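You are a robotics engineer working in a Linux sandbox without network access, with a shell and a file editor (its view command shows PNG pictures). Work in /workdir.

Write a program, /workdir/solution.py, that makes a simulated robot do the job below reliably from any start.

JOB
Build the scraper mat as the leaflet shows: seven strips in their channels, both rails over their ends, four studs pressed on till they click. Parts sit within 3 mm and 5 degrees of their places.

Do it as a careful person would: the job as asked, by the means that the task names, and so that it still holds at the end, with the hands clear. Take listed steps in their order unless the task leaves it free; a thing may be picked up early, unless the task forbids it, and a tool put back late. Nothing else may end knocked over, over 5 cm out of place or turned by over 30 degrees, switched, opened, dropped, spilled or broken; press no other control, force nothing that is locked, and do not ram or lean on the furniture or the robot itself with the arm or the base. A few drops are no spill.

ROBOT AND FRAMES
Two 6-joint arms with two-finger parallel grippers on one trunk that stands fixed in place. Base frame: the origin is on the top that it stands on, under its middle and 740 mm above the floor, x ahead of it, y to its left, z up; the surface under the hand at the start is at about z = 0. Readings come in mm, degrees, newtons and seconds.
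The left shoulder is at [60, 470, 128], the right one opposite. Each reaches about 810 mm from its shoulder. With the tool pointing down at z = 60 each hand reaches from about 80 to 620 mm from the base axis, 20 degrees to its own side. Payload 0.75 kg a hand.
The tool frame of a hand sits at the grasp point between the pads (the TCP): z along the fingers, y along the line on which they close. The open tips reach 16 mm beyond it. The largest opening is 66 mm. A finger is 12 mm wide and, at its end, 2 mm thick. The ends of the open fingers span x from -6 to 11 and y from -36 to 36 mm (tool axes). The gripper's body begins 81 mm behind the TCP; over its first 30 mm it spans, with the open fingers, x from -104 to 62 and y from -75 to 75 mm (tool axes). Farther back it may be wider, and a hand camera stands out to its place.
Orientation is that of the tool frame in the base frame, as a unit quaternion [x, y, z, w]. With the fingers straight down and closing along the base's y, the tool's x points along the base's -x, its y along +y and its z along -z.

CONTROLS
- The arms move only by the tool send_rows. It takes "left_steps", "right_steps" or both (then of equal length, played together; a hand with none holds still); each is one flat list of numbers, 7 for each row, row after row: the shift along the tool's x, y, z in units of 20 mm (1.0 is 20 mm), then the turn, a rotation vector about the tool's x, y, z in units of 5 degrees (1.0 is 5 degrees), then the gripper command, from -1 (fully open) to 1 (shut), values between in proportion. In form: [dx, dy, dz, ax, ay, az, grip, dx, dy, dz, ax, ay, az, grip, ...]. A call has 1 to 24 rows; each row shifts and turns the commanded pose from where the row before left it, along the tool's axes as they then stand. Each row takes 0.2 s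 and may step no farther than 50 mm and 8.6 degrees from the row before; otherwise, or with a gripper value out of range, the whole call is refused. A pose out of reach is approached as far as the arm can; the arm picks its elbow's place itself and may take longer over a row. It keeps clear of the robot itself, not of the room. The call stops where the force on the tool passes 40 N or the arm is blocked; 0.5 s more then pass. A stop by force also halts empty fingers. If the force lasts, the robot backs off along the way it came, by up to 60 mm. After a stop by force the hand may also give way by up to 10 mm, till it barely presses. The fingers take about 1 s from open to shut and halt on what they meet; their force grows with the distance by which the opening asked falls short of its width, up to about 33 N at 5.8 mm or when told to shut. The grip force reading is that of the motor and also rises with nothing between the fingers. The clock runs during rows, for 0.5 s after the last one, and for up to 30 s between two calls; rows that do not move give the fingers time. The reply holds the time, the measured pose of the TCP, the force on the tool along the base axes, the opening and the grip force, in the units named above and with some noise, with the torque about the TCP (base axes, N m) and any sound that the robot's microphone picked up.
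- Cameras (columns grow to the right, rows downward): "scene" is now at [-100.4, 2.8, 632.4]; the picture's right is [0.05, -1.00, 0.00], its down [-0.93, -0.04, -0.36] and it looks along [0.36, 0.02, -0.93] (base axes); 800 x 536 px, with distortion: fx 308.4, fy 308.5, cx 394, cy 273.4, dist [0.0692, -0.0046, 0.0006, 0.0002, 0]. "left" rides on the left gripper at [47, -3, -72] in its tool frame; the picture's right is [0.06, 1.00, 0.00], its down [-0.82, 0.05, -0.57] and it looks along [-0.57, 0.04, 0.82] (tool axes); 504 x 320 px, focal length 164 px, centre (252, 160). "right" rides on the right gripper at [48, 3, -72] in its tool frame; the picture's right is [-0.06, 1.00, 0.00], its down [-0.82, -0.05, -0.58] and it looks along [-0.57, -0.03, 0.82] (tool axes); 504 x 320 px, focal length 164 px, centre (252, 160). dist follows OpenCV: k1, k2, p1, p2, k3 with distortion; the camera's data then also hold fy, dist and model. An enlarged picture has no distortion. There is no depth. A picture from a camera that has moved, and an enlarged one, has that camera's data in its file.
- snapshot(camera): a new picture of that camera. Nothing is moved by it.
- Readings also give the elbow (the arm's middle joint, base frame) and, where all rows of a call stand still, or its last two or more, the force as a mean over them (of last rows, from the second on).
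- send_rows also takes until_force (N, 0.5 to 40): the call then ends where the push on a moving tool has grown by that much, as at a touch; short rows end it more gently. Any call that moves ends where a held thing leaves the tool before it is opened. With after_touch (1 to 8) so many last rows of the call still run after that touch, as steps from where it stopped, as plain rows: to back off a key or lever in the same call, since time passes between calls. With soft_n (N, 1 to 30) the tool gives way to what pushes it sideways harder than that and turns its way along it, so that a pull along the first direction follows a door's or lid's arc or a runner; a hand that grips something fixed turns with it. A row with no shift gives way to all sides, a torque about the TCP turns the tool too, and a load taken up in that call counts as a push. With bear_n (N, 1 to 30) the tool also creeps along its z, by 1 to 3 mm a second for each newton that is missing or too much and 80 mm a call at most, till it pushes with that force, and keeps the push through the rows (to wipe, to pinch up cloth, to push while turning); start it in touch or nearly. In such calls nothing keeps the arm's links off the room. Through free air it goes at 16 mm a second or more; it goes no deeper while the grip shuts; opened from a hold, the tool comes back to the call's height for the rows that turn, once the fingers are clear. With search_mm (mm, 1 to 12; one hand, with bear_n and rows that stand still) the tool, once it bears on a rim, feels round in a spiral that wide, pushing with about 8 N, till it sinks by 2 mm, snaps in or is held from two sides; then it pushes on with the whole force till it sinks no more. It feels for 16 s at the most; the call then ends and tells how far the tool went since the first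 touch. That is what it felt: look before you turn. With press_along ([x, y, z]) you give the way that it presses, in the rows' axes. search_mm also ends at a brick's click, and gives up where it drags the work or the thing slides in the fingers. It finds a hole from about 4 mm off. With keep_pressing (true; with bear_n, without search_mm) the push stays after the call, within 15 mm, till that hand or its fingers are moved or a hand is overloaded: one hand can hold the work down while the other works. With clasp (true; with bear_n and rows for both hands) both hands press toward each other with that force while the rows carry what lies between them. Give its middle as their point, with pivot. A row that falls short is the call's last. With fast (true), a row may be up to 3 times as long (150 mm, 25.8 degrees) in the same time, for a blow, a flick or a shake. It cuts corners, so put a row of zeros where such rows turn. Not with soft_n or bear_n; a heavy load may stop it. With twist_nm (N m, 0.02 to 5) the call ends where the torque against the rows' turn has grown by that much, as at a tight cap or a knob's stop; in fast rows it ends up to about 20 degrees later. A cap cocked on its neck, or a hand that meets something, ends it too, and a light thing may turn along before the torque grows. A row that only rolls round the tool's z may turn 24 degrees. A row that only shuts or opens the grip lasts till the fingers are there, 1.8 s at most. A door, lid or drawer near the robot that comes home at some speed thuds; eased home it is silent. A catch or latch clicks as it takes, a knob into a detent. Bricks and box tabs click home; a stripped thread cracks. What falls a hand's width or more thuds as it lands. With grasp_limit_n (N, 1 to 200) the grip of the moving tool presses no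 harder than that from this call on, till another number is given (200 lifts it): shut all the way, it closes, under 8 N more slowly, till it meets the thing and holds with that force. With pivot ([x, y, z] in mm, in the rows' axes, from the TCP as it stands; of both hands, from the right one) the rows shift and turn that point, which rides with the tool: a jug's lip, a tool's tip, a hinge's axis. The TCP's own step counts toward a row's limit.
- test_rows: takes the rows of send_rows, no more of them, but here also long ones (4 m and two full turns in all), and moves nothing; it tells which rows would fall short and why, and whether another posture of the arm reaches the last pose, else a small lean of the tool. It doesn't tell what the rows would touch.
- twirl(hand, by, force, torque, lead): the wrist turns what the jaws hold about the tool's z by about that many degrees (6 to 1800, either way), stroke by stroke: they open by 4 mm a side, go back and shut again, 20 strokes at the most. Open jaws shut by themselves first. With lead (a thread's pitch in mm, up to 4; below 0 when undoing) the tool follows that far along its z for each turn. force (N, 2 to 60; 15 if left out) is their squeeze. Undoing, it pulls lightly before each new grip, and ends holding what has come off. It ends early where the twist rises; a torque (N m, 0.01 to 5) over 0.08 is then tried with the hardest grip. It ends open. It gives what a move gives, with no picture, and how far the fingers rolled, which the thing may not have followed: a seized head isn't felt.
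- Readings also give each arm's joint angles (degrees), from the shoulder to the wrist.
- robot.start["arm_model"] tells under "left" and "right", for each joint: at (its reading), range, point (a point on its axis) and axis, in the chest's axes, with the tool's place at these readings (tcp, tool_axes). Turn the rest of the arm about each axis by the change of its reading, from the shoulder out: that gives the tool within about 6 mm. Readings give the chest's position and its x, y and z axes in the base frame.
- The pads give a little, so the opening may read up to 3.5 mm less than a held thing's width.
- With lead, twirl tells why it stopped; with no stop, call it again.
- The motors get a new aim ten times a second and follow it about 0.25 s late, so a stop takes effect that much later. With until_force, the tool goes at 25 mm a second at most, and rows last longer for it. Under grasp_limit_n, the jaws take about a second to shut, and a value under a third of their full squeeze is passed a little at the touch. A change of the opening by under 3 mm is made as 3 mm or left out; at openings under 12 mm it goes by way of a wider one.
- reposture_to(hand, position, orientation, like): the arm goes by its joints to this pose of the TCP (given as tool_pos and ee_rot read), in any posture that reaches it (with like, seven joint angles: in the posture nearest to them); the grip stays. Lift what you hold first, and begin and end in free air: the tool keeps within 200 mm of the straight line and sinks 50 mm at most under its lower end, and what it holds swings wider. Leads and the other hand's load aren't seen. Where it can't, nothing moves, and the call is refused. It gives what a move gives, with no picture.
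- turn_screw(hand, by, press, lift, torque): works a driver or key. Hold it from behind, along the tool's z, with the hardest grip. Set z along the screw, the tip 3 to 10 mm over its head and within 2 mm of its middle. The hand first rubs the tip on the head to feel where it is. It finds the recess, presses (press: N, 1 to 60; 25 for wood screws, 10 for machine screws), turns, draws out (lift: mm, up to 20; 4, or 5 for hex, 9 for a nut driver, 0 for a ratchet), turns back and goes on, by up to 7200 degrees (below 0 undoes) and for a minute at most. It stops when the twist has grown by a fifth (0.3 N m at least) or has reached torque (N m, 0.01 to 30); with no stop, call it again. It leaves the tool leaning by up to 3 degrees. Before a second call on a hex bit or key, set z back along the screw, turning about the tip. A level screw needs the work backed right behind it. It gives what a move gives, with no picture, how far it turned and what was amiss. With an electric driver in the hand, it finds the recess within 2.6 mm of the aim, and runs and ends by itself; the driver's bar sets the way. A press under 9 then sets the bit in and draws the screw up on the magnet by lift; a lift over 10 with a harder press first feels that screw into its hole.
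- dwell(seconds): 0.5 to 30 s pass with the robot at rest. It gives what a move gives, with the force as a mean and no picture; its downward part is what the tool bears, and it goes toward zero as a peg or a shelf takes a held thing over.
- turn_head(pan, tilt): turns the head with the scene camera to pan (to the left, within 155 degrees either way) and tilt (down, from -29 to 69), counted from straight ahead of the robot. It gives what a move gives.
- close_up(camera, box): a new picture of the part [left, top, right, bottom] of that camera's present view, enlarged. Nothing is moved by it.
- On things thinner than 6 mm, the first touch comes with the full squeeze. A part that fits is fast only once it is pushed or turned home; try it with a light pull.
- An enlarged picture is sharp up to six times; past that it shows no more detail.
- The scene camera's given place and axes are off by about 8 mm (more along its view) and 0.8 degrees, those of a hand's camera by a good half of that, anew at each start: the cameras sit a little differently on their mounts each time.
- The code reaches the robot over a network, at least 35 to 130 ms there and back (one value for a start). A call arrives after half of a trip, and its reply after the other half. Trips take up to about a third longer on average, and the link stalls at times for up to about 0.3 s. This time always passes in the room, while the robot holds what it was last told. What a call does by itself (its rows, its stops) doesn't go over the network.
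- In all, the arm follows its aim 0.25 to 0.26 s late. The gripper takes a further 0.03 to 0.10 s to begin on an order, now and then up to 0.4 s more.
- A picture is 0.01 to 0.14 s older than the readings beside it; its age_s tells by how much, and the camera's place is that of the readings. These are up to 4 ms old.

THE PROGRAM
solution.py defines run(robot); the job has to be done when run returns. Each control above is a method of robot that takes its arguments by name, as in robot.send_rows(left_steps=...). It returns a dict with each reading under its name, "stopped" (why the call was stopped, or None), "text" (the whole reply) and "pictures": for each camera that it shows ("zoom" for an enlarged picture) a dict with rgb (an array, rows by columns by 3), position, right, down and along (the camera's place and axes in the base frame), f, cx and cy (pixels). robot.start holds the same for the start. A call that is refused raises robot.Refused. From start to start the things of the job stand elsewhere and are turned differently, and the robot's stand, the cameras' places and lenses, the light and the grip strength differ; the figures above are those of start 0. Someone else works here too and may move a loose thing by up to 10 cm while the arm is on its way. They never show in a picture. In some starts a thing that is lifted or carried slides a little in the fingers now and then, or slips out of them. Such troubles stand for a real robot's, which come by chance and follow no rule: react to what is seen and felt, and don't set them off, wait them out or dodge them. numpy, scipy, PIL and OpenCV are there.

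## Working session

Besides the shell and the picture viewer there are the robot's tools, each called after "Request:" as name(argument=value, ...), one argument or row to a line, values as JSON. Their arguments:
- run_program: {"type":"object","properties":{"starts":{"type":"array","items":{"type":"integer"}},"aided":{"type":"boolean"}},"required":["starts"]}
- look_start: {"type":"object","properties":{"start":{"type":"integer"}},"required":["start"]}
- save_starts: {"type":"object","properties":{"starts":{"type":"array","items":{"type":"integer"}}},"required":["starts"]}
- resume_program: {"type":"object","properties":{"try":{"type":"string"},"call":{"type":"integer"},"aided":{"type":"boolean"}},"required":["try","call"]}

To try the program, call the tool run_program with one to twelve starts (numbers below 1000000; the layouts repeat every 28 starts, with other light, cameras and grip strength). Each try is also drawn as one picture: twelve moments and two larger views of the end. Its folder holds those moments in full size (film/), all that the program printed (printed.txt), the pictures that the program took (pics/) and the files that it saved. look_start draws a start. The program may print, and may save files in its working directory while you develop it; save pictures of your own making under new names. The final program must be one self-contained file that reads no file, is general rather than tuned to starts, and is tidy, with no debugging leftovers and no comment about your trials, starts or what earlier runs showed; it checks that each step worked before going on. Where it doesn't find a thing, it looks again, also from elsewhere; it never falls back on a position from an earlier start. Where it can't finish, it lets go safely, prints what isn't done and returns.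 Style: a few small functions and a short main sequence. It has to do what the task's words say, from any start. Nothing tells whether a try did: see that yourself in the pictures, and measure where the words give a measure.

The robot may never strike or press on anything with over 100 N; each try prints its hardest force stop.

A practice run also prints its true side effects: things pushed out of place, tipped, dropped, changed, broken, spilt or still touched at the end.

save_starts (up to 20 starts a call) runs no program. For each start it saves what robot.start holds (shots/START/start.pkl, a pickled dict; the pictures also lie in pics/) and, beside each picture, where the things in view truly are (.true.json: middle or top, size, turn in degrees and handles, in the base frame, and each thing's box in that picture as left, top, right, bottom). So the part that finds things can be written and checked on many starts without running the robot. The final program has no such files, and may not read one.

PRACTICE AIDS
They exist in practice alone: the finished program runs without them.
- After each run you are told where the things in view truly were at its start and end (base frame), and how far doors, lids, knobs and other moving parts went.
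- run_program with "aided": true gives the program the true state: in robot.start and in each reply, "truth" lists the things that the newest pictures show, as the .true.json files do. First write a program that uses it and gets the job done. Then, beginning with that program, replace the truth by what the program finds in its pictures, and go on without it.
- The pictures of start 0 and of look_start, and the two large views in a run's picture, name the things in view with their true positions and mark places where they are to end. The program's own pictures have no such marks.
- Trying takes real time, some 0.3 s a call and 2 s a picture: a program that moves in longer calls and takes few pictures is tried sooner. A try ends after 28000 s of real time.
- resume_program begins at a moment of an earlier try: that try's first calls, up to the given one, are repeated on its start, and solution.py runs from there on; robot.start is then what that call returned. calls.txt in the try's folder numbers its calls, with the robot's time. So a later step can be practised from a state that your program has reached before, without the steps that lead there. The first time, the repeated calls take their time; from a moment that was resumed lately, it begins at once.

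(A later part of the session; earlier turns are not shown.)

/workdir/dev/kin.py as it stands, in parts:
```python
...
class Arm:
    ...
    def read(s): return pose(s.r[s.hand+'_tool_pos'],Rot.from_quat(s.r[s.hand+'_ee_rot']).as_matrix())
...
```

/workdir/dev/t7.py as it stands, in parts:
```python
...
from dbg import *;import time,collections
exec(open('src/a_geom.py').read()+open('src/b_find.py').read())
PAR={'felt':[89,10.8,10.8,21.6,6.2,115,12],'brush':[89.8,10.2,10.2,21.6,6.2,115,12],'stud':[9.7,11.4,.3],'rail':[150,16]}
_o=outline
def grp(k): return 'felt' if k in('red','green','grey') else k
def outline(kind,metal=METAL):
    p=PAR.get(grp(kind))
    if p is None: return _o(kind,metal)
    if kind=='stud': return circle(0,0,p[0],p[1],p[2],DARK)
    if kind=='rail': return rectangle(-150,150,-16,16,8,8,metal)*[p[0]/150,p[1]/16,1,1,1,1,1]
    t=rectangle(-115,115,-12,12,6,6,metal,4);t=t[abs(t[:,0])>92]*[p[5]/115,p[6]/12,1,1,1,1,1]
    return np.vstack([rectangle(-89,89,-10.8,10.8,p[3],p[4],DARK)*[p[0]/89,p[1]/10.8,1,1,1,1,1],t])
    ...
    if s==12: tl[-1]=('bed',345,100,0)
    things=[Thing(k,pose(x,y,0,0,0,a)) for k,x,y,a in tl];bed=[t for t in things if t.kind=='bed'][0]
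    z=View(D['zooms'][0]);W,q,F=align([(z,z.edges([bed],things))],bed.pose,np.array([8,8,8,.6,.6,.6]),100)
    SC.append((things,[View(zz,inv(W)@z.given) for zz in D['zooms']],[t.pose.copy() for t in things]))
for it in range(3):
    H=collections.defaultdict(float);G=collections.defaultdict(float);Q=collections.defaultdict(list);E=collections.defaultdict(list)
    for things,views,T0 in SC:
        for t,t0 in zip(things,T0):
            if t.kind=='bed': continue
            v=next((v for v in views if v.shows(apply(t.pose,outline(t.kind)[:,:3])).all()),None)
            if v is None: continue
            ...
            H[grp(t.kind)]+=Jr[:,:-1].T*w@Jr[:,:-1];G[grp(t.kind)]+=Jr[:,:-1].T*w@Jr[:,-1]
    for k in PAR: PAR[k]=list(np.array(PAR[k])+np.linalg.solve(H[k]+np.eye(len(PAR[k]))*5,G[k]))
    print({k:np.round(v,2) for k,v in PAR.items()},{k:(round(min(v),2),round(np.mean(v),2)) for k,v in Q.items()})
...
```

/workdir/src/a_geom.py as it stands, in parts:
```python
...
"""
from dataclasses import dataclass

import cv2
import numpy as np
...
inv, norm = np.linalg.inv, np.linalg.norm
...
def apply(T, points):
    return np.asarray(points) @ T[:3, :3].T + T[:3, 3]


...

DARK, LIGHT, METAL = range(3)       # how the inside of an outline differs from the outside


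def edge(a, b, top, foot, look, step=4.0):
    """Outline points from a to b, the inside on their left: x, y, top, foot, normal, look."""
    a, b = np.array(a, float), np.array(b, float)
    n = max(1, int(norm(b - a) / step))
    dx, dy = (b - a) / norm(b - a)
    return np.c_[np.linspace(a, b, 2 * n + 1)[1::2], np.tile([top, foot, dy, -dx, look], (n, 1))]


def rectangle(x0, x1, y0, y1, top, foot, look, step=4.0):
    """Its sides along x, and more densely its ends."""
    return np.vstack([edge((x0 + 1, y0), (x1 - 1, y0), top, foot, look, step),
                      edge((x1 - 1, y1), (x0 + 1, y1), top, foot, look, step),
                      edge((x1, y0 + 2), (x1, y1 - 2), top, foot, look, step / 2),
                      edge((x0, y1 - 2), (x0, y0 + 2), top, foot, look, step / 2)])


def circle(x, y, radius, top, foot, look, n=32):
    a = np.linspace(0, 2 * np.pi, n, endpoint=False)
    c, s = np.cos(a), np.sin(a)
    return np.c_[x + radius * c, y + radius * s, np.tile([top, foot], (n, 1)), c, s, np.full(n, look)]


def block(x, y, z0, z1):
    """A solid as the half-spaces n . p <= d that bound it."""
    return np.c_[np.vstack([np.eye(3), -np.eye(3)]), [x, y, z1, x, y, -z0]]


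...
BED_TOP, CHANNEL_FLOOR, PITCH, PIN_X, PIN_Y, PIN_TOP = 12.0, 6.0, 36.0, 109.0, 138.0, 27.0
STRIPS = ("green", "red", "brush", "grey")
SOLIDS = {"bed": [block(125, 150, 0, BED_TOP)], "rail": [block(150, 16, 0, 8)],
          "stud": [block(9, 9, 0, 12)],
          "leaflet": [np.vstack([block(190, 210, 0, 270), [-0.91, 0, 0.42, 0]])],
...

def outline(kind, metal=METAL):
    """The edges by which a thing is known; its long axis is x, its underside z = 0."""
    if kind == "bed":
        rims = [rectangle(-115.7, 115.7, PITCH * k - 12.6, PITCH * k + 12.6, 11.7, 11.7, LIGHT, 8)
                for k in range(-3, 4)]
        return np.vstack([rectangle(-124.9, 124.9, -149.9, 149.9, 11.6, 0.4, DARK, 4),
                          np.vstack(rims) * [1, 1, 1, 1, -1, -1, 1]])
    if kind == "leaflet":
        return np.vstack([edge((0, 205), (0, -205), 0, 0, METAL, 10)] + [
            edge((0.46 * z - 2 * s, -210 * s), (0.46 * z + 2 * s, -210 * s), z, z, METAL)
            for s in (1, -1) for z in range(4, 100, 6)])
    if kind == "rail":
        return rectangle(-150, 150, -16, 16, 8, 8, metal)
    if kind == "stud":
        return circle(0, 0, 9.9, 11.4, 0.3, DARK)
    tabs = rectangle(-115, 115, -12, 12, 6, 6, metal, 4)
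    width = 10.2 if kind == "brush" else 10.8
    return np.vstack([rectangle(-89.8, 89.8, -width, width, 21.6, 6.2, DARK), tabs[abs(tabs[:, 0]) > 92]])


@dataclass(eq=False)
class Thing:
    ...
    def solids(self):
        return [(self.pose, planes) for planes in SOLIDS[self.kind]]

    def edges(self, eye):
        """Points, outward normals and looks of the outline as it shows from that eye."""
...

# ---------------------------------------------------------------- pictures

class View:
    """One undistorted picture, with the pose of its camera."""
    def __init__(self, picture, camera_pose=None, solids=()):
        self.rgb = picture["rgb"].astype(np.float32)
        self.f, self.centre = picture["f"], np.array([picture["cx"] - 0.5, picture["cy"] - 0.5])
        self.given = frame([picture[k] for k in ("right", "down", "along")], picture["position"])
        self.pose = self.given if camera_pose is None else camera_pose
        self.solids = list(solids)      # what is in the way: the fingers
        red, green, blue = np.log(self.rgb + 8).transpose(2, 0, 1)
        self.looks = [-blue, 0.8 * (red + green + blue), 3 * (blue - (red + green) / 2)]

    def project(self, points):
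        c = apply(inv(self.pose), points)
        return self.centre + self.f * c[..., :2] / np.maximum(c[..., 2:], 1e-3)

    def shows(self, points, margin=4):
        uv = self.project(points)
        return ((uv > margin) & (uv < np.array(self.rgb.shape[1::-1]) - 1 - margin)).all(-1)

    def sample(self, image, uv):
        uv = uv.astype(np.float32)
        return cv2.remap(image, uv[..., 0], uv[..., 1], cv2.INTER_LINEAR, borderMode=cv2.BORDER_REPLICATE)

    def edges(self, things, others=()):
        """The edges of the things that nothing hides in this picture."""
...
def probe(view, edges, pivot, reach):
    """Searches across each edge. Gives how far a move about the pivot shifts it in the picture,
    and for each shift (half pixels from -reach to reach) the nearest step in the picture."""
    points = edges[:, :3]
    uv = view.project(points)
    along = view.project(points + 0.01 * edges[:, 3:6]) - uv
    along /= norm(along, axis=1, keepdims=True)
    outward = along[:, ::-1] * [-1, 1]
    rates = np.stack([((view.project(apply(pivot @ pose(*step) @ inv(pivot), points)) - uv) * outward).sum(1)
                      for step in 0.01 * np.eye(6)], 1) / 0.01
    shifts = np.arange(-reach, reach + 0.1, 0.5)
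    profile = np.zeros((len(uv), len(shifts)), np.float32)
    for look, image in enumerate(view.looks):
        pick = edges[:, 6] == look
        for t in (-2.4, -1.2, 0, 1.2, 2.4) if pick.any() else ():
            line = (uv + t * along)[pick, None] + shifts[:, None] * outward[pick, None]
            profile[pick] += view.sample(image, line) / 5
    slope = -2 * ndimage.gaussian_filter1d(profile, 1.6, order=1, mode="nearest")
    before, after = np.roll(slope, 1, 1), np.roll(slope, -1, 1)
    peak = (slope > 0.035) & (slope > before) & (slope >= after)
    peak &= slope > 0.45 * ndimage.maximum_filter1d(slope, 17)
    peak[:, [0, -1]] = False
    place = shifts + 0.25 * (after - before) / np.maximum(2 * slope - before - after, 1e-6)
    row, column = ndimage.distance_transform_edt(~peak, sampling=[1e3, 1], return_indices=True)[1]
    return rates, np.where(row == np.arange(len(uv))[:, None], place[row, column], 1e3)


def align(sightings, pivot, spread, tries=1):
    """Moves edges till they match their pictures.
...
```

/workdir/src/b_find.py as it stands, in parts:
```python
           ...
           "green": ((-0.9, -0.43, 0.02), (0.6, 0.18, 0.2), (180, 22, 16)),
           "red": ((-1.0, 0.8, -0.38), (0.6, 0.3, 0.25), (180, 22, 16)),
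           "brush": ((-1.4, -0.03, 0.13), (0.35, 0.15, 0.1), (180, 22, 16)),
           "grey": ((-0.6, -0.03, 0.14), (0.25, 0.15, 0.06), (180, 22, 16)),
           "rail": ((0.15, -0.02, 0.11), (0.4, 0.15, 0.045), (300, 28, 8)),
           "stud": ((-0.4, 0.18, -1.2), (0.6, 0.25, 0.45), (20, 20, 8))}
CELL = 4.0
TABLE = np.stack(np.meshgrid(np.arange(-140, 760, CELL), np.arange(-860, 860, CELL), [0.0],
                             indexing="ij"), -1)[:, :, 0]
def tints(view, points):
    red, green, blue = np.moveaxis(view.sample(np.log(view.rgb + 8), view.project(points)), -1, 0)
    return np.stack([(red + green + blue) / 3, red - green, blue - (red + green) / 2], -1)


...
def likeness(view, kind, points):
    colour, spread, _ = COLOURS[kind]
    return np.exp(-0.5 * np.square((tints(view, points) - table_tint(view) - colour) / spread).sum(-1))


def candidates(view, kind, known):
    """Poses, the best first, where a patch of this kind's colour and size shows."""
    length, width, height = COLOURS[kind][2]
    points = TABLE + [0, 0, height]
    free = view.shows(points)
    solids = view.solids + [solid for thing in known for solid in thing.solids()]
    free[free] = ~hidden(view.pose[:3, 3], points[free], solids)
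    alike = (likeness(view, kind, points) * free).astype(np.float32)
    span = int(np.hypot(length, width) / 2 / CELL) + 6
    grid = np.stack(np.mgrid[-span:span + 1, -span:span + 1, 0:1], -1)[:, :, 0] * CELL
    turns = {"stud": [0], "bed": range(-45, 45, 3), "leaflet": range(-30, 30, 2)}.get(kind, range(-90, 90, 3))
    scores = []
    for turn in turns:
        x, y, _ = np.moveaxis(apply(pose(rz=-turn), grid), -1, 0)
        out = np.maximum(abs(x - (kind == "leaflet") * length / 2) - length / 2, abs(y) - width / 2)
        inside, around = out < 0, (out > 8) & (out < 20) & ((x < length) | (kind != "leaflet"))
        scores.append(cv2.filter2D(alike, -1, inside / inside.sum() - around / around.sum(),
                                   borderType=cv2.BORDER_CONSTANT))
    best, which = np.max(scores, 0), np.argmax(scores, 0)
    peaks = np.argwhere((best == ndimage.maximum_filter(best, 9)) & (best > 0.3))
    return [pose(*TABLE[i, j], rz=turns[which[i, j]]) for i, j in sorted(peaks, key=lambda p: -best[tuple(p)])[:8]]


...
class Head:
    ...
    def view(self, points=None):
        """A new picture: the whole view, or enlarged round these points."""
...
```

```bash
cd /workdir && python3 - <<'EOF'
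s=open('src/a_geom.py').read()
s=s.replace('''        red, green, blue = np.log(self.rgb + 8).transpose(2, 0, 1)
        self.looks = [-blue, 0.8 * (red + green + blue), 3 * (blue - (red + green) / 2)]
''','''        red, green, blue = (self.rgb + 8).transpose(2, 0, 1)
        self.looks = [-blue, red + green + blue, blue / np.sqrt(red * green)]
''')
s=s.replace('''    peak = (slope > 0.035) & (slope > before) & (slope >= after)
    peak &= slope > 0.45 * ndimage.maximum_filter1d(slope, 17)
''','''    contrast = slope / abs(ndimage.gaussian_filter1d(profile, 1.6, mode="nearest"))
    peak = (contrast > FAINTEST[edges[:, 6:].astype(int)]) & (slope > before) & (slope >= after)
    peak &= contrast > 0.45 * ndimage.maximum_filter1d(contrast, 17)
''')
s=s.replace('''differs from the outside
''','''differs from the outside
FAINTEST = np.array([0.035, 0.015, 0.012])
''')
open('src/a_geom.py','w').write(s)
s=open('dev/t7.py').read()
s=s.replace("'rail':[150,16]}","'rail':[150,16],'bed':[124.9,149.9,11.6,.4,115.7,12.6,11.7]}")
s=s.replace("    if kind=='stud'","""    if kind=='bed':
        rims=np.vstack([rectangle(-115.7,115.7,-12.6,12.6,p[6],p[6],LIGHT,8)*[p[4]/115.7,p[5]/12.6,1,1,-1,-1,1]+[0,36*k,0,0,0,0,0] for k in range(-3,4)])
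        return np.vstack([rectangle(-124.9,124.9,-149.9,149.9,p[2],p[3],DARK,4)*[p[0]/124.9,p[1]/149.9,1,1,1,1,1],rims])
    if kind=='stud'""")
s=s.replace("            if t.kind=='bed': continue\n","")
s=s.replace("        for t,t0 in zip","""        bed=[t for t in things if t.kind=='bed'][0]
        W,q,F=align([(v,v.edges(things)) for v in views],bed.pose,np.array([2,2,2,.2,.2,.2]),1)
        for v in views: v.pose=inv(W)@v.pose
        for t,t0 in zip""").replace("range(3):\n    H","range(4):\n    H")
open('dev/t7.py','w').write(s)
EOF
python3 dev/t7.py | tail -8
```

```text
{'felt': array([ 88.82,  11.33,  10.8 ,  21.01,   7.57, 115.26,  11.97]), 'brush': array([ 88.6 ,  10.73,  10.2 ,  20.8 ,   6.16, 115.33,  11.96]), 'stud': array([ 9.72, 11.05,  0.65]), 'rail': array([150.32,  16.14]), 'bed': array([126.81, 150.24,   9.9 ,   5.7 , 115.87,  12.69,  11.88])} {'grey': (0.65, np.float64(0.93)), 'brush': (0.96, np.float64(1.0)), 'red': (0.65, np.float64(0.98)), 'green': (0.98, np.float64(1.0)), 'rail': (0.88, np.float64(1.0)), 'stud': (0.85, np.float64(1.0)), 'bed': (0.96, np.float64(0.99))}
grey 0.7035187709484259 0.39018688504095256 [ 0.33 -0.19] 0.36048144135399735
brush 0.6714354118204886 0.3654973458502269 [ 0.56 -0.19] 0.36336860084252415
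red 0.488132397552544 0.32480450475706096 [ 0.24 -0.1 ] 0.3241332786701671
green 0.5988136065726186 0.23645417226080556 [1.84 0.78] 0.4071466861000899
rail 0.19756922031685953 0.32811732749076955 [-0.09  0.05] 0.28670454365971826
stud 0.16085324974287524 0.3729532752391138 [-0.27 -0.04] 0.41856257532693575
bed 0.06059336047410824 0.06767507527986506 [0.13 0.09] 0.04710539746872779
```

```bash
cd /workdir && python3 - <<'EOF'
s=open('dev/t7.py').read()
s=s.replace("np.eye(len(PAR[k]))*5","np.diag([1e7 if (k,i) in(('bed',0),('felt',1)) else 5 for i in range(len(PAR[k]))])").replace("[89,10.8,10.8","[89,11.1,10.8").replace("[124.9,149.9,11.6","[125,149.9,11.6")
open('dev/t7.py','w').write(s)
EOF
python3 dev/t7.py | tail -8
```

```text
{'felt': array([ 88.48,  11.1 ,  10.8 ,  21.48,   7.07, 115.28,  11.97]), 'brush': array([ 88.62,  10.73,  10.2 ,  20.8 ,   6.16, 115.34,  11.96]), 'stud': array([ 9.72, 11.05,  0.65]), 'rail': array([150.33,  16.15]), 'bed': array([125.  , 149.73,  12.08,   2.08, 115.86,  12.68,  12.15])} {'grey': (0.66, np.float64(0.93)), 'brush': (0.96, np.float64(1.0)), 'red': (0.67, np.float64(0.98)), 'green': (0.99, np.float64(1.0)), 'rail': (0.88, np.float64(1.0)), 'stud': (0.85, np.float64(1.0)), 'bed': (0.96, np.float64(0.99))}
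grey 0.7876894146330331 0.32955562191218096 [ 0.35 -0.14] 0.3735628963805927
brush 0.7431331949040114 0.36475641643290996 [ 0.63 -0.18] 0.3626470978122136
red 0.5788428873458273 0.3001051651252735 [ 0.28 -0.06] 0.3391912768215993
green 0.6432181894359905 0.22934214446597948 [2.01 0.86] 0.4003538890468212
rail 0.2686082986579117 0.3371252572246227 [-0.06  0.08] 0.28251829785395693
stud 0.1931208673876793 0.33852874237148617 [-0.18  0.02] 0.4175406023438895
bed 0.016386360544629497 0.07128200894844537 [-0.05  0.08] 0.048074105736911774
```

```bash
cd /workdir && python3 - <<'EOF'
s=open('src/a_geom.py').read()
s=s.replace("rectangle(-115.7, 115.7, PITCH * k - 12.6, PITCH * k + 12.6, 11.7, 11.7, LIGHT, 8)","rectangle(-115.8, 115.8, PITCH * k - 12.6, PITCH * k + 12.6, 12, 12, LIGHT, 8)")
s=s.replace("rectangle(-124.9, 124.9, -149.9, 149.9, 11.6, 0.4, DARK, 4)","rectangle(-125, 125, -149.8, 149.8, 12, 2, DARK)")
s=s.replace("rectangle(-150, 150, -16, 16, 8, 8, metal)","rectangle(-150.2, 150.2, -16.1, 16.1, 8, 8, metal)")
s=s.replace("circle(0, 0, 9.9, 11.4, 0.3, DARK)","circle(0, 0, 9.75, 11.1, 0.6, DARK)")
s=s.replace('''    tabs = rectangle(-115, 115, -12, 12, 6, 6, metal, 4)
    width = 10.2 if kind == "brush" else 10.8
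    return np.vstack([rectangle(-89.8, 89.8, -width, width, 21.6, 6.2, DARK), tabs[abs(tabs[:, 0]) > 92]])
''','''    tabs = rectangle(-115.2, 115.2, -12, 12, 6, 6, metal)
    width, top, foot = (10.7, 20.9, 6.2) if kind == "brush" else (11.1, 21.4, 7)
    return np.vstack([rectangle(-88.6, 88.6, -width, width, top, foot, DARK), tabs[abs(tabs[:, 0]) > 92]])
''')
s=s.replace('''def block(x, y, z0, z1):
    """A solid as the half-spaces n . p <= d that bound it."""
    return np.c_[np.vstack([np.eye(3), -np.eye(3)]), [x, y, z1, x, y, -z0]]
''','''def block(x, y, z0, z1, at=(0, 0)):
    """A solid as the half-spaces n . p <= d that bound it."""
    return np.c_[np.vstack([np.eye(3), -np.eye(3)]), [x + at[0], y + at[1], z1, x - at[0], y - at[1], -z0]]
''')
s=s.replace('''SOLIDS = {"bed": [block(125, 150, 0, BED_TOP)], "rail": [block(150, 16, 0, 8)],
''','''PINS = [(x, y) for x in (PIN_X, -PIN_X) for y in (PIN_Y, -PIN_Y)]
SOLIDS = {"bed": [block(125, 150, 0, BED_TOP)] + [block(3, 3, 0, PIN_TOP, pin) for pin in PINS],
          "robot": [block(45, 45, 0, 50), block(28, 28, 0, 300)] + [block(90, 90, 0, 130, (60, y)) for y in (470, -470)],
          "rail": [block(150, 16, 0, 8)],
''')
s=s.replace('''

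# ---------------------------------------------------------------- pictures''','''

def clearance(points, things):
    """About how far each point is from the nearest of the things; negative inside one."""
    return np.min([(apply(inv(T), points) @ planes[:, :3].T - planes[:, 3]).max(-1)
                   for thing in things for T, planes in thing.solids()], 0)


# ---------------------------------------------------------------- pictures''')
open('src/a_geom.py','w').write(s)
EOF
python3 dev/t6.py | cut -c1-230
```

```text
0 15 bed [ 3.88  6.6  -0.33] max [1.41 1.08 0.53] leaf [array([486.13,  49.86,  -0.15])] 3.4s 37 [('bed', array([287.,  44.]), 0.55), ('red', array([248., 369.]), 0.67), ('red', array([249., 368.]), 0.69), ('brush', array([ 673., 
1 15 bed [-6.43  2.97  0.42] max [1.29 1.2  0.33] leaf [array([513.45,  43.26,   2.46])] 3.3s 33 [('bed', array([345.,  -7.]), 0.5), ('brush', array([ 674., -813.]), 0.57), ('brush', array([ 674., -812.]), 0.57), ('grey', array([ 
10 15 bed [ 6.51 -2.92 -0.41] max [0.9  1.12 0.47] leaf [array([536.26, 100.33,  -0.45])] 3.2s 31 [('bed', array([336., 104.]), 0.65)]
11 15 bed [ 1.95  2.01 -0.4 ] max [0.73 0.73 0.49] leaf [array([536.34,  99.74,   0.01])] 3.3s 31 [('bed', array([337.,  98.]), 0.49), ('grey', array([ 328., -140.]), 0.74)]
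2 15 bed [-9.34  1.59  0.61] max [ 18.19 203.61   3.53] leaf [array([502.6 , 123.64,  -0.77])] 3.3s 33 [('bed', array([352.,  94.]), 0.58), ('brush', array([ 672., -812.]), 0.58), ('brush', array([ 672., -812.]), 0.57), ('brush', 
3 14 bed [ 1.15  4.   -0.84] max [ 82.02 506.42   6.88] leaf [array([535.99,  49.94,  -0.15])] 3.3s 42 [('brush', array([ 678., -801.]), 0.64), ('brush', array([ 678., -801.]), 0.57), ('brush', array([657., 814.]), 0.57), ('brush'
4 15 bed [-3.09 -2.33 -0.74] max [0.79 0.9  0.49] leaf [array([516.3 , 206.21,   4.83])] 3.1s 31 [('bed', array([344., 106.]), 0.61), ('grey', array([333., 361.]), 0.71), ('grey', array([333., 362.]), 0.76)]
5 15 bed [ 3.19 -7.91  0.28] max [0.65 0.94 0.47] leaf [array([512.56, 104.47,  -1.14])] 3.1s 35 [('bed', array([338., 105.]), 0.51), ('brush', array([ 681., -806.]), 0.58), ('brush', array([ 681., -806.]), 0.57), ('brush', array(
6 15 bed [ 5.05  2.98 -0.01] max [387.55 511.93  23.7 ] leaf [array([508.54,  71.78,   1.36])] 3.1s 31 [('bed', array([337.,  96.]), 0.65), ('brush', array([670., 805.]), 0.68), ('brush', array([670., 805.]), 0.67), ('brush', arra
7 15 bed [ 1.95 -2.67  0.39] max [0.93 1.19 0.61] leaf [array([530.28,  85.19,   0.99])] 3.2s 31 [('bed', array([348., 102.]), 0.5)]
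8 15 bed [-10.45  -4.8    0.43] max [ 15.66 182.59  15.15] leaf [array([518.7 , 218.44,  -3.58])] 3.1s 31 [('bed', array([347.,  99.]), 0.42), ('brush', array([675., 799.]), 0.68), ('brush', array([675., 799.]), 0.65), ('grey', ar
9 15 bed [14.85  9.58  0.3 ] max [1.18 1.84 0.49] leaf [array([499.83,  53.29,  -1.47])] 3.2s 35 [('brush', array([674., 809.]), 0.57), ('brush', array([674., 809.]), 0.57), ('brush', array([ 632., -816.]), 0.41), ('brush', array(
12 15 bed [ 4.9  -0.69  0.41] max [1.05 0.81 0.55] leaf [array([525.42, 115.06,  -1.08])] 3.4s 31 [('bed', array([338.,  97.]), 0.58), ('grey', array([ 316., -166.]), 0.69)]
14 15 bed [-5.13 -7.78 -0.74] max [1.94 0.57 0.63] leaf [array([533.02, 105.51,  -0.41])] 3.2s 31 [('bed', array([350., 113.]), 0.65)]
16 15 bed [ 6.54  0.12 -0.12] max [1.02 0.66 0.43] leaf [array([524.78,  78.93,   0.83])] 3.4s 34 [('bed', array([338., 100.]), 0.79), ('brush', array([ 669., -811.]), 0.58), ('brush', array([ 669., -810.]), 0.57), ('rail', array(
23 15 bed [ 3.8  -3.2   0.05] max [0.92 0.97 0.47] leaf [array([509.76, 159.33,   2.06])] 3.3s 33 [('bed', array([338., 102.]), 0.52), ('brush', array([  74., -696.]), 0.66), ('brush', array([  74., -696.]), 0.41), ('grey', array(
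```

```bash
cd /workdir && python3 - <<'EOF'
s=open('src/a_geom.py').read()
a=s.index("DARK, LIGHT, METAL =");b=s.index("def edge(")
s=s[:a]+'''# How the inside of an outline differs from the outside, in brightness, redness and blueness.
DARK, LIGHT, METAL, YELLOW, ANY = range(5)
LOOKS = np.array([[-1, 0, 0], [2.3, 0, 0], [0, 0, 3], [0, 0, -0.5], [0.7, 1.5, 2]])


'''+s[b:]
s=s.replace('''def rectangle(x0, x1, y0, y1, top, foot, look, step=4.0):
    """Its sides along x, and more densely its ends."""
    return np.vstack([edge((x0 + 1, y0), (x1 - 1, y0), top, foot, look, step),
                      edge((x1 - 1, y1), (x0 + 1, y1), top, foot, look, step),
                      edge((x1, y0 + 2), (x1, y1 - 2), top, foot, look, step / 2),
                      edge((x0, y1 - 2), (x0, y0 + 2), top, foot, look, step / 2)])
''','''def rectangle(x, y, top, foot, sides, ends, step=4.0):
    """Its sides along x, and more densely its ends."""
    return np.vstack([rows for s in (1, -1) for rows in (
        edge((s * (x - 1), s * y), (s * (1 - x), s * y), top, foot, sides, step),
        edge((s * x, s * (2 - y)), (s * x, s * (y - 2)), top, foot, ends, step / 2))])
''')
a=s.index("def circle(");b=s.index("def block(")
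s=s[:a]+'''def circle(radius, top, foot, look, n=32):
    a = np.linspace(0, 2 * np.pi, n, endpoint=False)
    c, s = np.cos(a), np.sin(a)
    return np.c_[radius * c, radius * s, np.tile([top, foot], (n, 1)), c, s, np.full(n, look)]


'''+s[b:]
a=s.index("def outline(");b=s.index("@dataclass")
s=s[:a]+'''@cache
def outline(kind, metal=METAL):
    """The edges by which a thing is known; its long axis is x, its underside z = 0."""
    if kind == "bed":
        rim = rectangle(115.8, 12.6, 12, 12, LIGHT, LIGHT, 8) * [1, 1, 1, 1, -1, -1, 1]
        return np.vstack([rectangle(125, 149.8, 12, 2, DARK, DARK)]
                         + [rim + [0, PITCH * k, 0, 0, 0, 0, 0] for k in range(-3, 4)])
    if kind == "leaflet":
        return np.vstack([edge((0, 205), (0, -205), 0, 0, METAL, 10)] + [
            edge((0.46 * z - 2 * s, -210 * s), (0.46 * z + 2 * s, -210 * s), z, z, METAL)
            for s in (1, -1) for z in range(4, 100, 6)])
    if kind == "rail":
        return rectangle(150.2, 16.1, 8, 8, metal, metal)
    if kind == "stud":
        return circle(9.75, 11.1, 0.6, YELLOW)
    tabs = rectangle(115.2, 12, 6, 6, metal, metal)
    pile = (10.7, 20.9, 6.2) if kind == "brush" else (11.1, 21.4, 7)
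    return np.vstack([rectangle(88.6, *pile, ANY, DARK), tabs[abs(tabs[:, 0]) > 92]])


'''+s[b:]
s=s.replace("from dataclasses import dataclass\n","from dataclasses import dataclass\nfrom functools import cache\n")
s=s.replace('''        self.looks = [-blue, red + green + blue, blue / np.sqrt(red * green)]
''','''        self.tints = np.dstack([(red + green + blue) / 3, red / green, blue / np.sqrt(red * green)])
''')
s=s.replace('''    def sample(self, image, uv):
        uv = uv.astype(np.float32)
        return cv2.remap(image,''','''    def sample(self, uv):
        uv = uv.astype(np.float32)
        return cv2.remap(self.tints,''')
a=s.index("    profile = np.zeros(");b=s.index("    row, column =")
s=s[:a]+'''    profile = sum(view.sample((uv + t * along)[:, None] + shifts[:, None] * outward[:, None])
                  for t in (-2.4, -1.2, 0, 1.2, 2.4))
    steps = (-2 * ndimage.gaussian_filter1d(profile, 1.6, 1, order=1, mode="nearest")
             / ndimage.gaussian_filter1d(profile, 7, 1, mode="nearest") * LOOKS[edges[:, 6:].astype(int)])
    slope = np.where(edges[:, 6:] == ANY, norm(steps, axis=2), steps.sum(2))
    before, after = np.roll(slope, 1, 1), np.roll(slope, -1, 1)
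    peak = (slope > 0.035) & (slope > before) & (slope >= after)
    peak &= slope > 0.45 * ndimage.maximum_filter1d(slope, 17)
    peak[:, [0, -1]] = False
    place = shifts + 0.25 * (after - before) / np.maximum(2 * slope - before - after, 1e-6)
'''+s[b:]
open('src/a_geom.py','w').write(s)

s=open('src/b_find.py').read()
s=s.replace('''    red, green, blue = np.moveaxis(view.sample(np.log(view.rgb + 8), view.project(points)), -1, 0)
    return np.stack([(red + green + blue) / 3, red - green, blue - (red + green) / 2], -1)
''','''    return np.log(view.sample(view.project(points)))
''')
s=s.replace('"red": ((-1.0, 0.8','"red": ((-0.9, 0.8').replace("((-1.4, -0.03, 0.13), (0.35","((-1.4, -0.03, 0.13), (0.45").replace('((-0.4, 0.18, -1.2)','((-0.3, 0.18, -1.2)')
s=s.replace('''    free = view.shows(points)
''','''    free = view.shows(points) & (np.hypot(points[..., 0] - 60, abs(points[..., 1]) - 380) < 720)
''')
s=s.replace('''    span = int(''','''    metal = likeness(view, "rail", TABLE + [0, 0, 6]).astype(np.float32)
    span = int(''').replace("/ CELL) + 6","/ CELL) + 8")
s=s.replace('''        scores.append(cv2.filter2D(alike, -1, inside / inside.sum() - around / around.sum(),
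                                   borderType=cv2.BORDER_CONSTANT))
''','''        score = cv2.filter2D(alike, -1, inside / inside.sum() - around / around.sum())
        if kind in STRIPS:
            tabs = (abs(abs(x) - 105) < 9) & (abs(y) < 10)
            score *= 0.5 + np.minimum(0.5, cv2.filter2D(metal, -1, tabs / tabs.sum()))
        scores.append(score)
''')
open('src/b_find.py','w').write(s)

s=open('dev/t7.py').read()
a=s.index("def outline(");b=s.index("SC=[]")
s=s[:a]+'''PAR={'felt':[88.6,11.1,21.4,7,115.2,12],'brush':[88.6,10.7,20.9,6.2,115.2,12],'stud':[9.75,11.1,.6],'rail':[150,16],'bed':[125,149.8,12,2,115.8,12.6,12]}
def outline(kind,metal=METAL):
    p=PAR.get(grp(kind))
    R=lambda x,y,a,b,*r: rectangle(x,y,*r)*[a/x,b/y,1,1,1,1,1]
    if kind=='bed':
        rim=R(115.8,12.6,p[4],p[5],p[6],p[6],LIGHT,LIGHT,8)*[1,1,1,1,-1,-1,1]
        return np.vstack([R(125,150,p[0],p[1],p[2],p[3],DARK,DARK)]+[rim+[0,36*k,0,0,0,0,0] for k in range(-3,4)])
    if kind=='stud': return circle(p[0],p[1],p[2],YELLOW)
    if kind=='rail': return R(150,16,*p,8,8,metal,metal)
    t=R(115,12,p[4],p[5],6,6,metal,metal);t=t[abs(R(115,12,115,12,6,6,0,0)[:,0])>92]
    return np.vstack([R(88.6,11,*p[:4],ANY,DARK),t])
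'''+s[b:]
open('dev/t7.py','w').write(s)
EOF
python3 dev/t7.py | tail -8;python3 dev/t6.py | cut -c1-260
```

```text
{'felt': array([ 88.84,  11.1 ,  21.02,   7.4 , 115.29,  11.99]), 'brush': array([ 88.6 ,  10.78,  20.64,   6.44, 115.38,  11.98]), 'stud': array([ 9.44, 10.79,  0.91]), 'rail': array([150.35,  16.17]), 'bed': array([125.  , 149.72,  12.06,   2.41, 115.78,  12.63,  12.25])} {'grey': (0.99, np.float64(1.0)), 'brush': (0.95, np.float64(1.0)), 'red': (0.97, np.float64(0.99)), 'green': (0.99, np.float64(1.0)), 'rail': (0.88, np.float64(1.0)), 'stud': (1.0, np.float64(1.0)), 'bed': (0.97, np.float64(1.0))}
grey 0.8657133040124121 0.3839414029307632 [ 0.24 -0.06] 0.2994320901187
brush 0.8394056573590323 0.354031230209251 [ 0.65 -0.12] 0.3752674986108686
red 0.6752148051039124 0.32101388375389867 [ 0.46 -0.02] 0.37631170663418334
green 0.6825277688723421 0.23721673298718288 [1.77 0.76] 0.3751920381690984
rail 0.3636481148312143 0.37256933832316047 [0.03 0.07] 0.28303442472044615
stud 0.2354768100582797 0.31239866406334876 [0.02 0.06] 0.32474291715045744
bed 0.015550024907259541 0.07138670113863621 [0.02 0.04] 0.06094525587522556
0 15 bed [ 3.92  6.74 -0.35] max [1.43 0.87 0.61] leaf [array([486.28,  49.87,  -0.15])] 5.1s 31 [('bed', array([287.,  44.]), 0.54), ('grey', array([387., 311.]), 0.73)]
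1 15 bed [-6.44  3.07  0.41] max [2.1  1.17 0.33] leaf [array([513.57,  43.29,   2.45])] 4.8s 32 [('bed', array([345.,  -7.]), 0.5), ('leaflet', array([352., 856.]), 0.0), ('stud', array([ 589., -348.]), 0.75), ('stud', array([ 590., -348.]), 0.75)]
10 15 bed [ 6.37 -2.88 -0.41] max [1.11 1.28 0.47] leaf [array([536.34, 100.35,  -0.46])] 4.3s 31 [('bed', array([336., 104.]), 0.65), ('stud', array([ 569., -141.]), 0.79), ('stud', array([ 571., -142.]), 0.74)]
11 15 bed [ 1.82  2.05 -0.4 ] max [1.16 0.73 0.45] leaf [array([536.47,  99.72,   0.02])] 4.3s 31 [('bed', array([330.,  98.]), 0.48), ('stud', array([ 554., -184.]), 0.79)]
2 15 bed [-9.45  1.64  0.6 ] max [1.17 0.59 0.53] leaf [array([502.69, 123.6 ,  -0.76])] 4.5s 31 [('bed', array([352.,  93.]), 0.58)]
3 15 bed [ 1.19  4.11 -0.85] max [1.05 0.72 0.48] leaf [array([536.11,  49.94,  -0.15])] 4.4s 31 []
4 15 bed [-3.23 -2.28 -0.75] max [1.42 1.08 0.48] leaf [array([516.4 , 206.21,   4.84])] 4.6s 31 [('bed', array([344., 106.]), 0.59), ('stud', array([ 313., -420.]), 0.7), ('stud', array([ 488., -172.]), 0.79), ('stud', array([ 609., -125.]), 0.78)]
5 15 bed [ 3.06 -7.88  0.27] max [1.27 0.81 0.46] leaf [array([512.67, 104.52,  -1.16])] 4.5s 31 [('bed', array([338., 105.]), 0.51)]
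6 15 bed [ 4.95  3.04 -0.02] max [2.47 1.18 0.52] leaf [array([508.62,  71.77,   1.36])] 4.6s 31 [('bed', array([338.,  96.]), 0.64)]
7 15 bed [ 1.84 -2.65  0.39] max [0.89 1.39 0.62] leaf [array([530.4 ,  85.17,   0.99])] 4.9s 31 [('bed', array([348., 102.]), 0.5)]
8 15 bed [-10.59  -4.76   0.42] max [1.79 0.68 0.38] leaf [array([518.78, 218.47,  -3.58])] 4.6s 31 [('bed', array([347.,  99.]), 0.41)]
9 15 bed [14.9   9.66  0.3 ] max [1.32 1.28 0.56] leaf [array([499.91,  53.31,  -1.47])] 4.5s 31 []
12 15 bed [ 4.77 -0.67  0.41] max [1.26 0.9  0.56] leaf [array([525.54, 115.02,  -1.08])] 4.3s 31 [('bed', array([338.,  97.]), 0.58)]
14 15 bed [-5.25 -7.77 -0.75] max [1.73 0.75 0.6 ] leaf [array([533.07, 105.48,  -0.44])] 4.3s 31 [('bed', array([350., 113.]), 0.66)]
16 15 bed [ 6.45  0.13 -0.12] max [1.05 0.84 0.41] leaf [array([524.86,  78.92,   0.83])] 4.5s 31 [('bed', array([338., 100.]), 0.79)]
23 15 bed [ 3.67 -3.16  0.04] max [0.93 1.18 0.47] leaf [array([509.85, 159.32,   2.07])] 4.4s 31 [('bed', array([338., 102.]), 0.53)]
```

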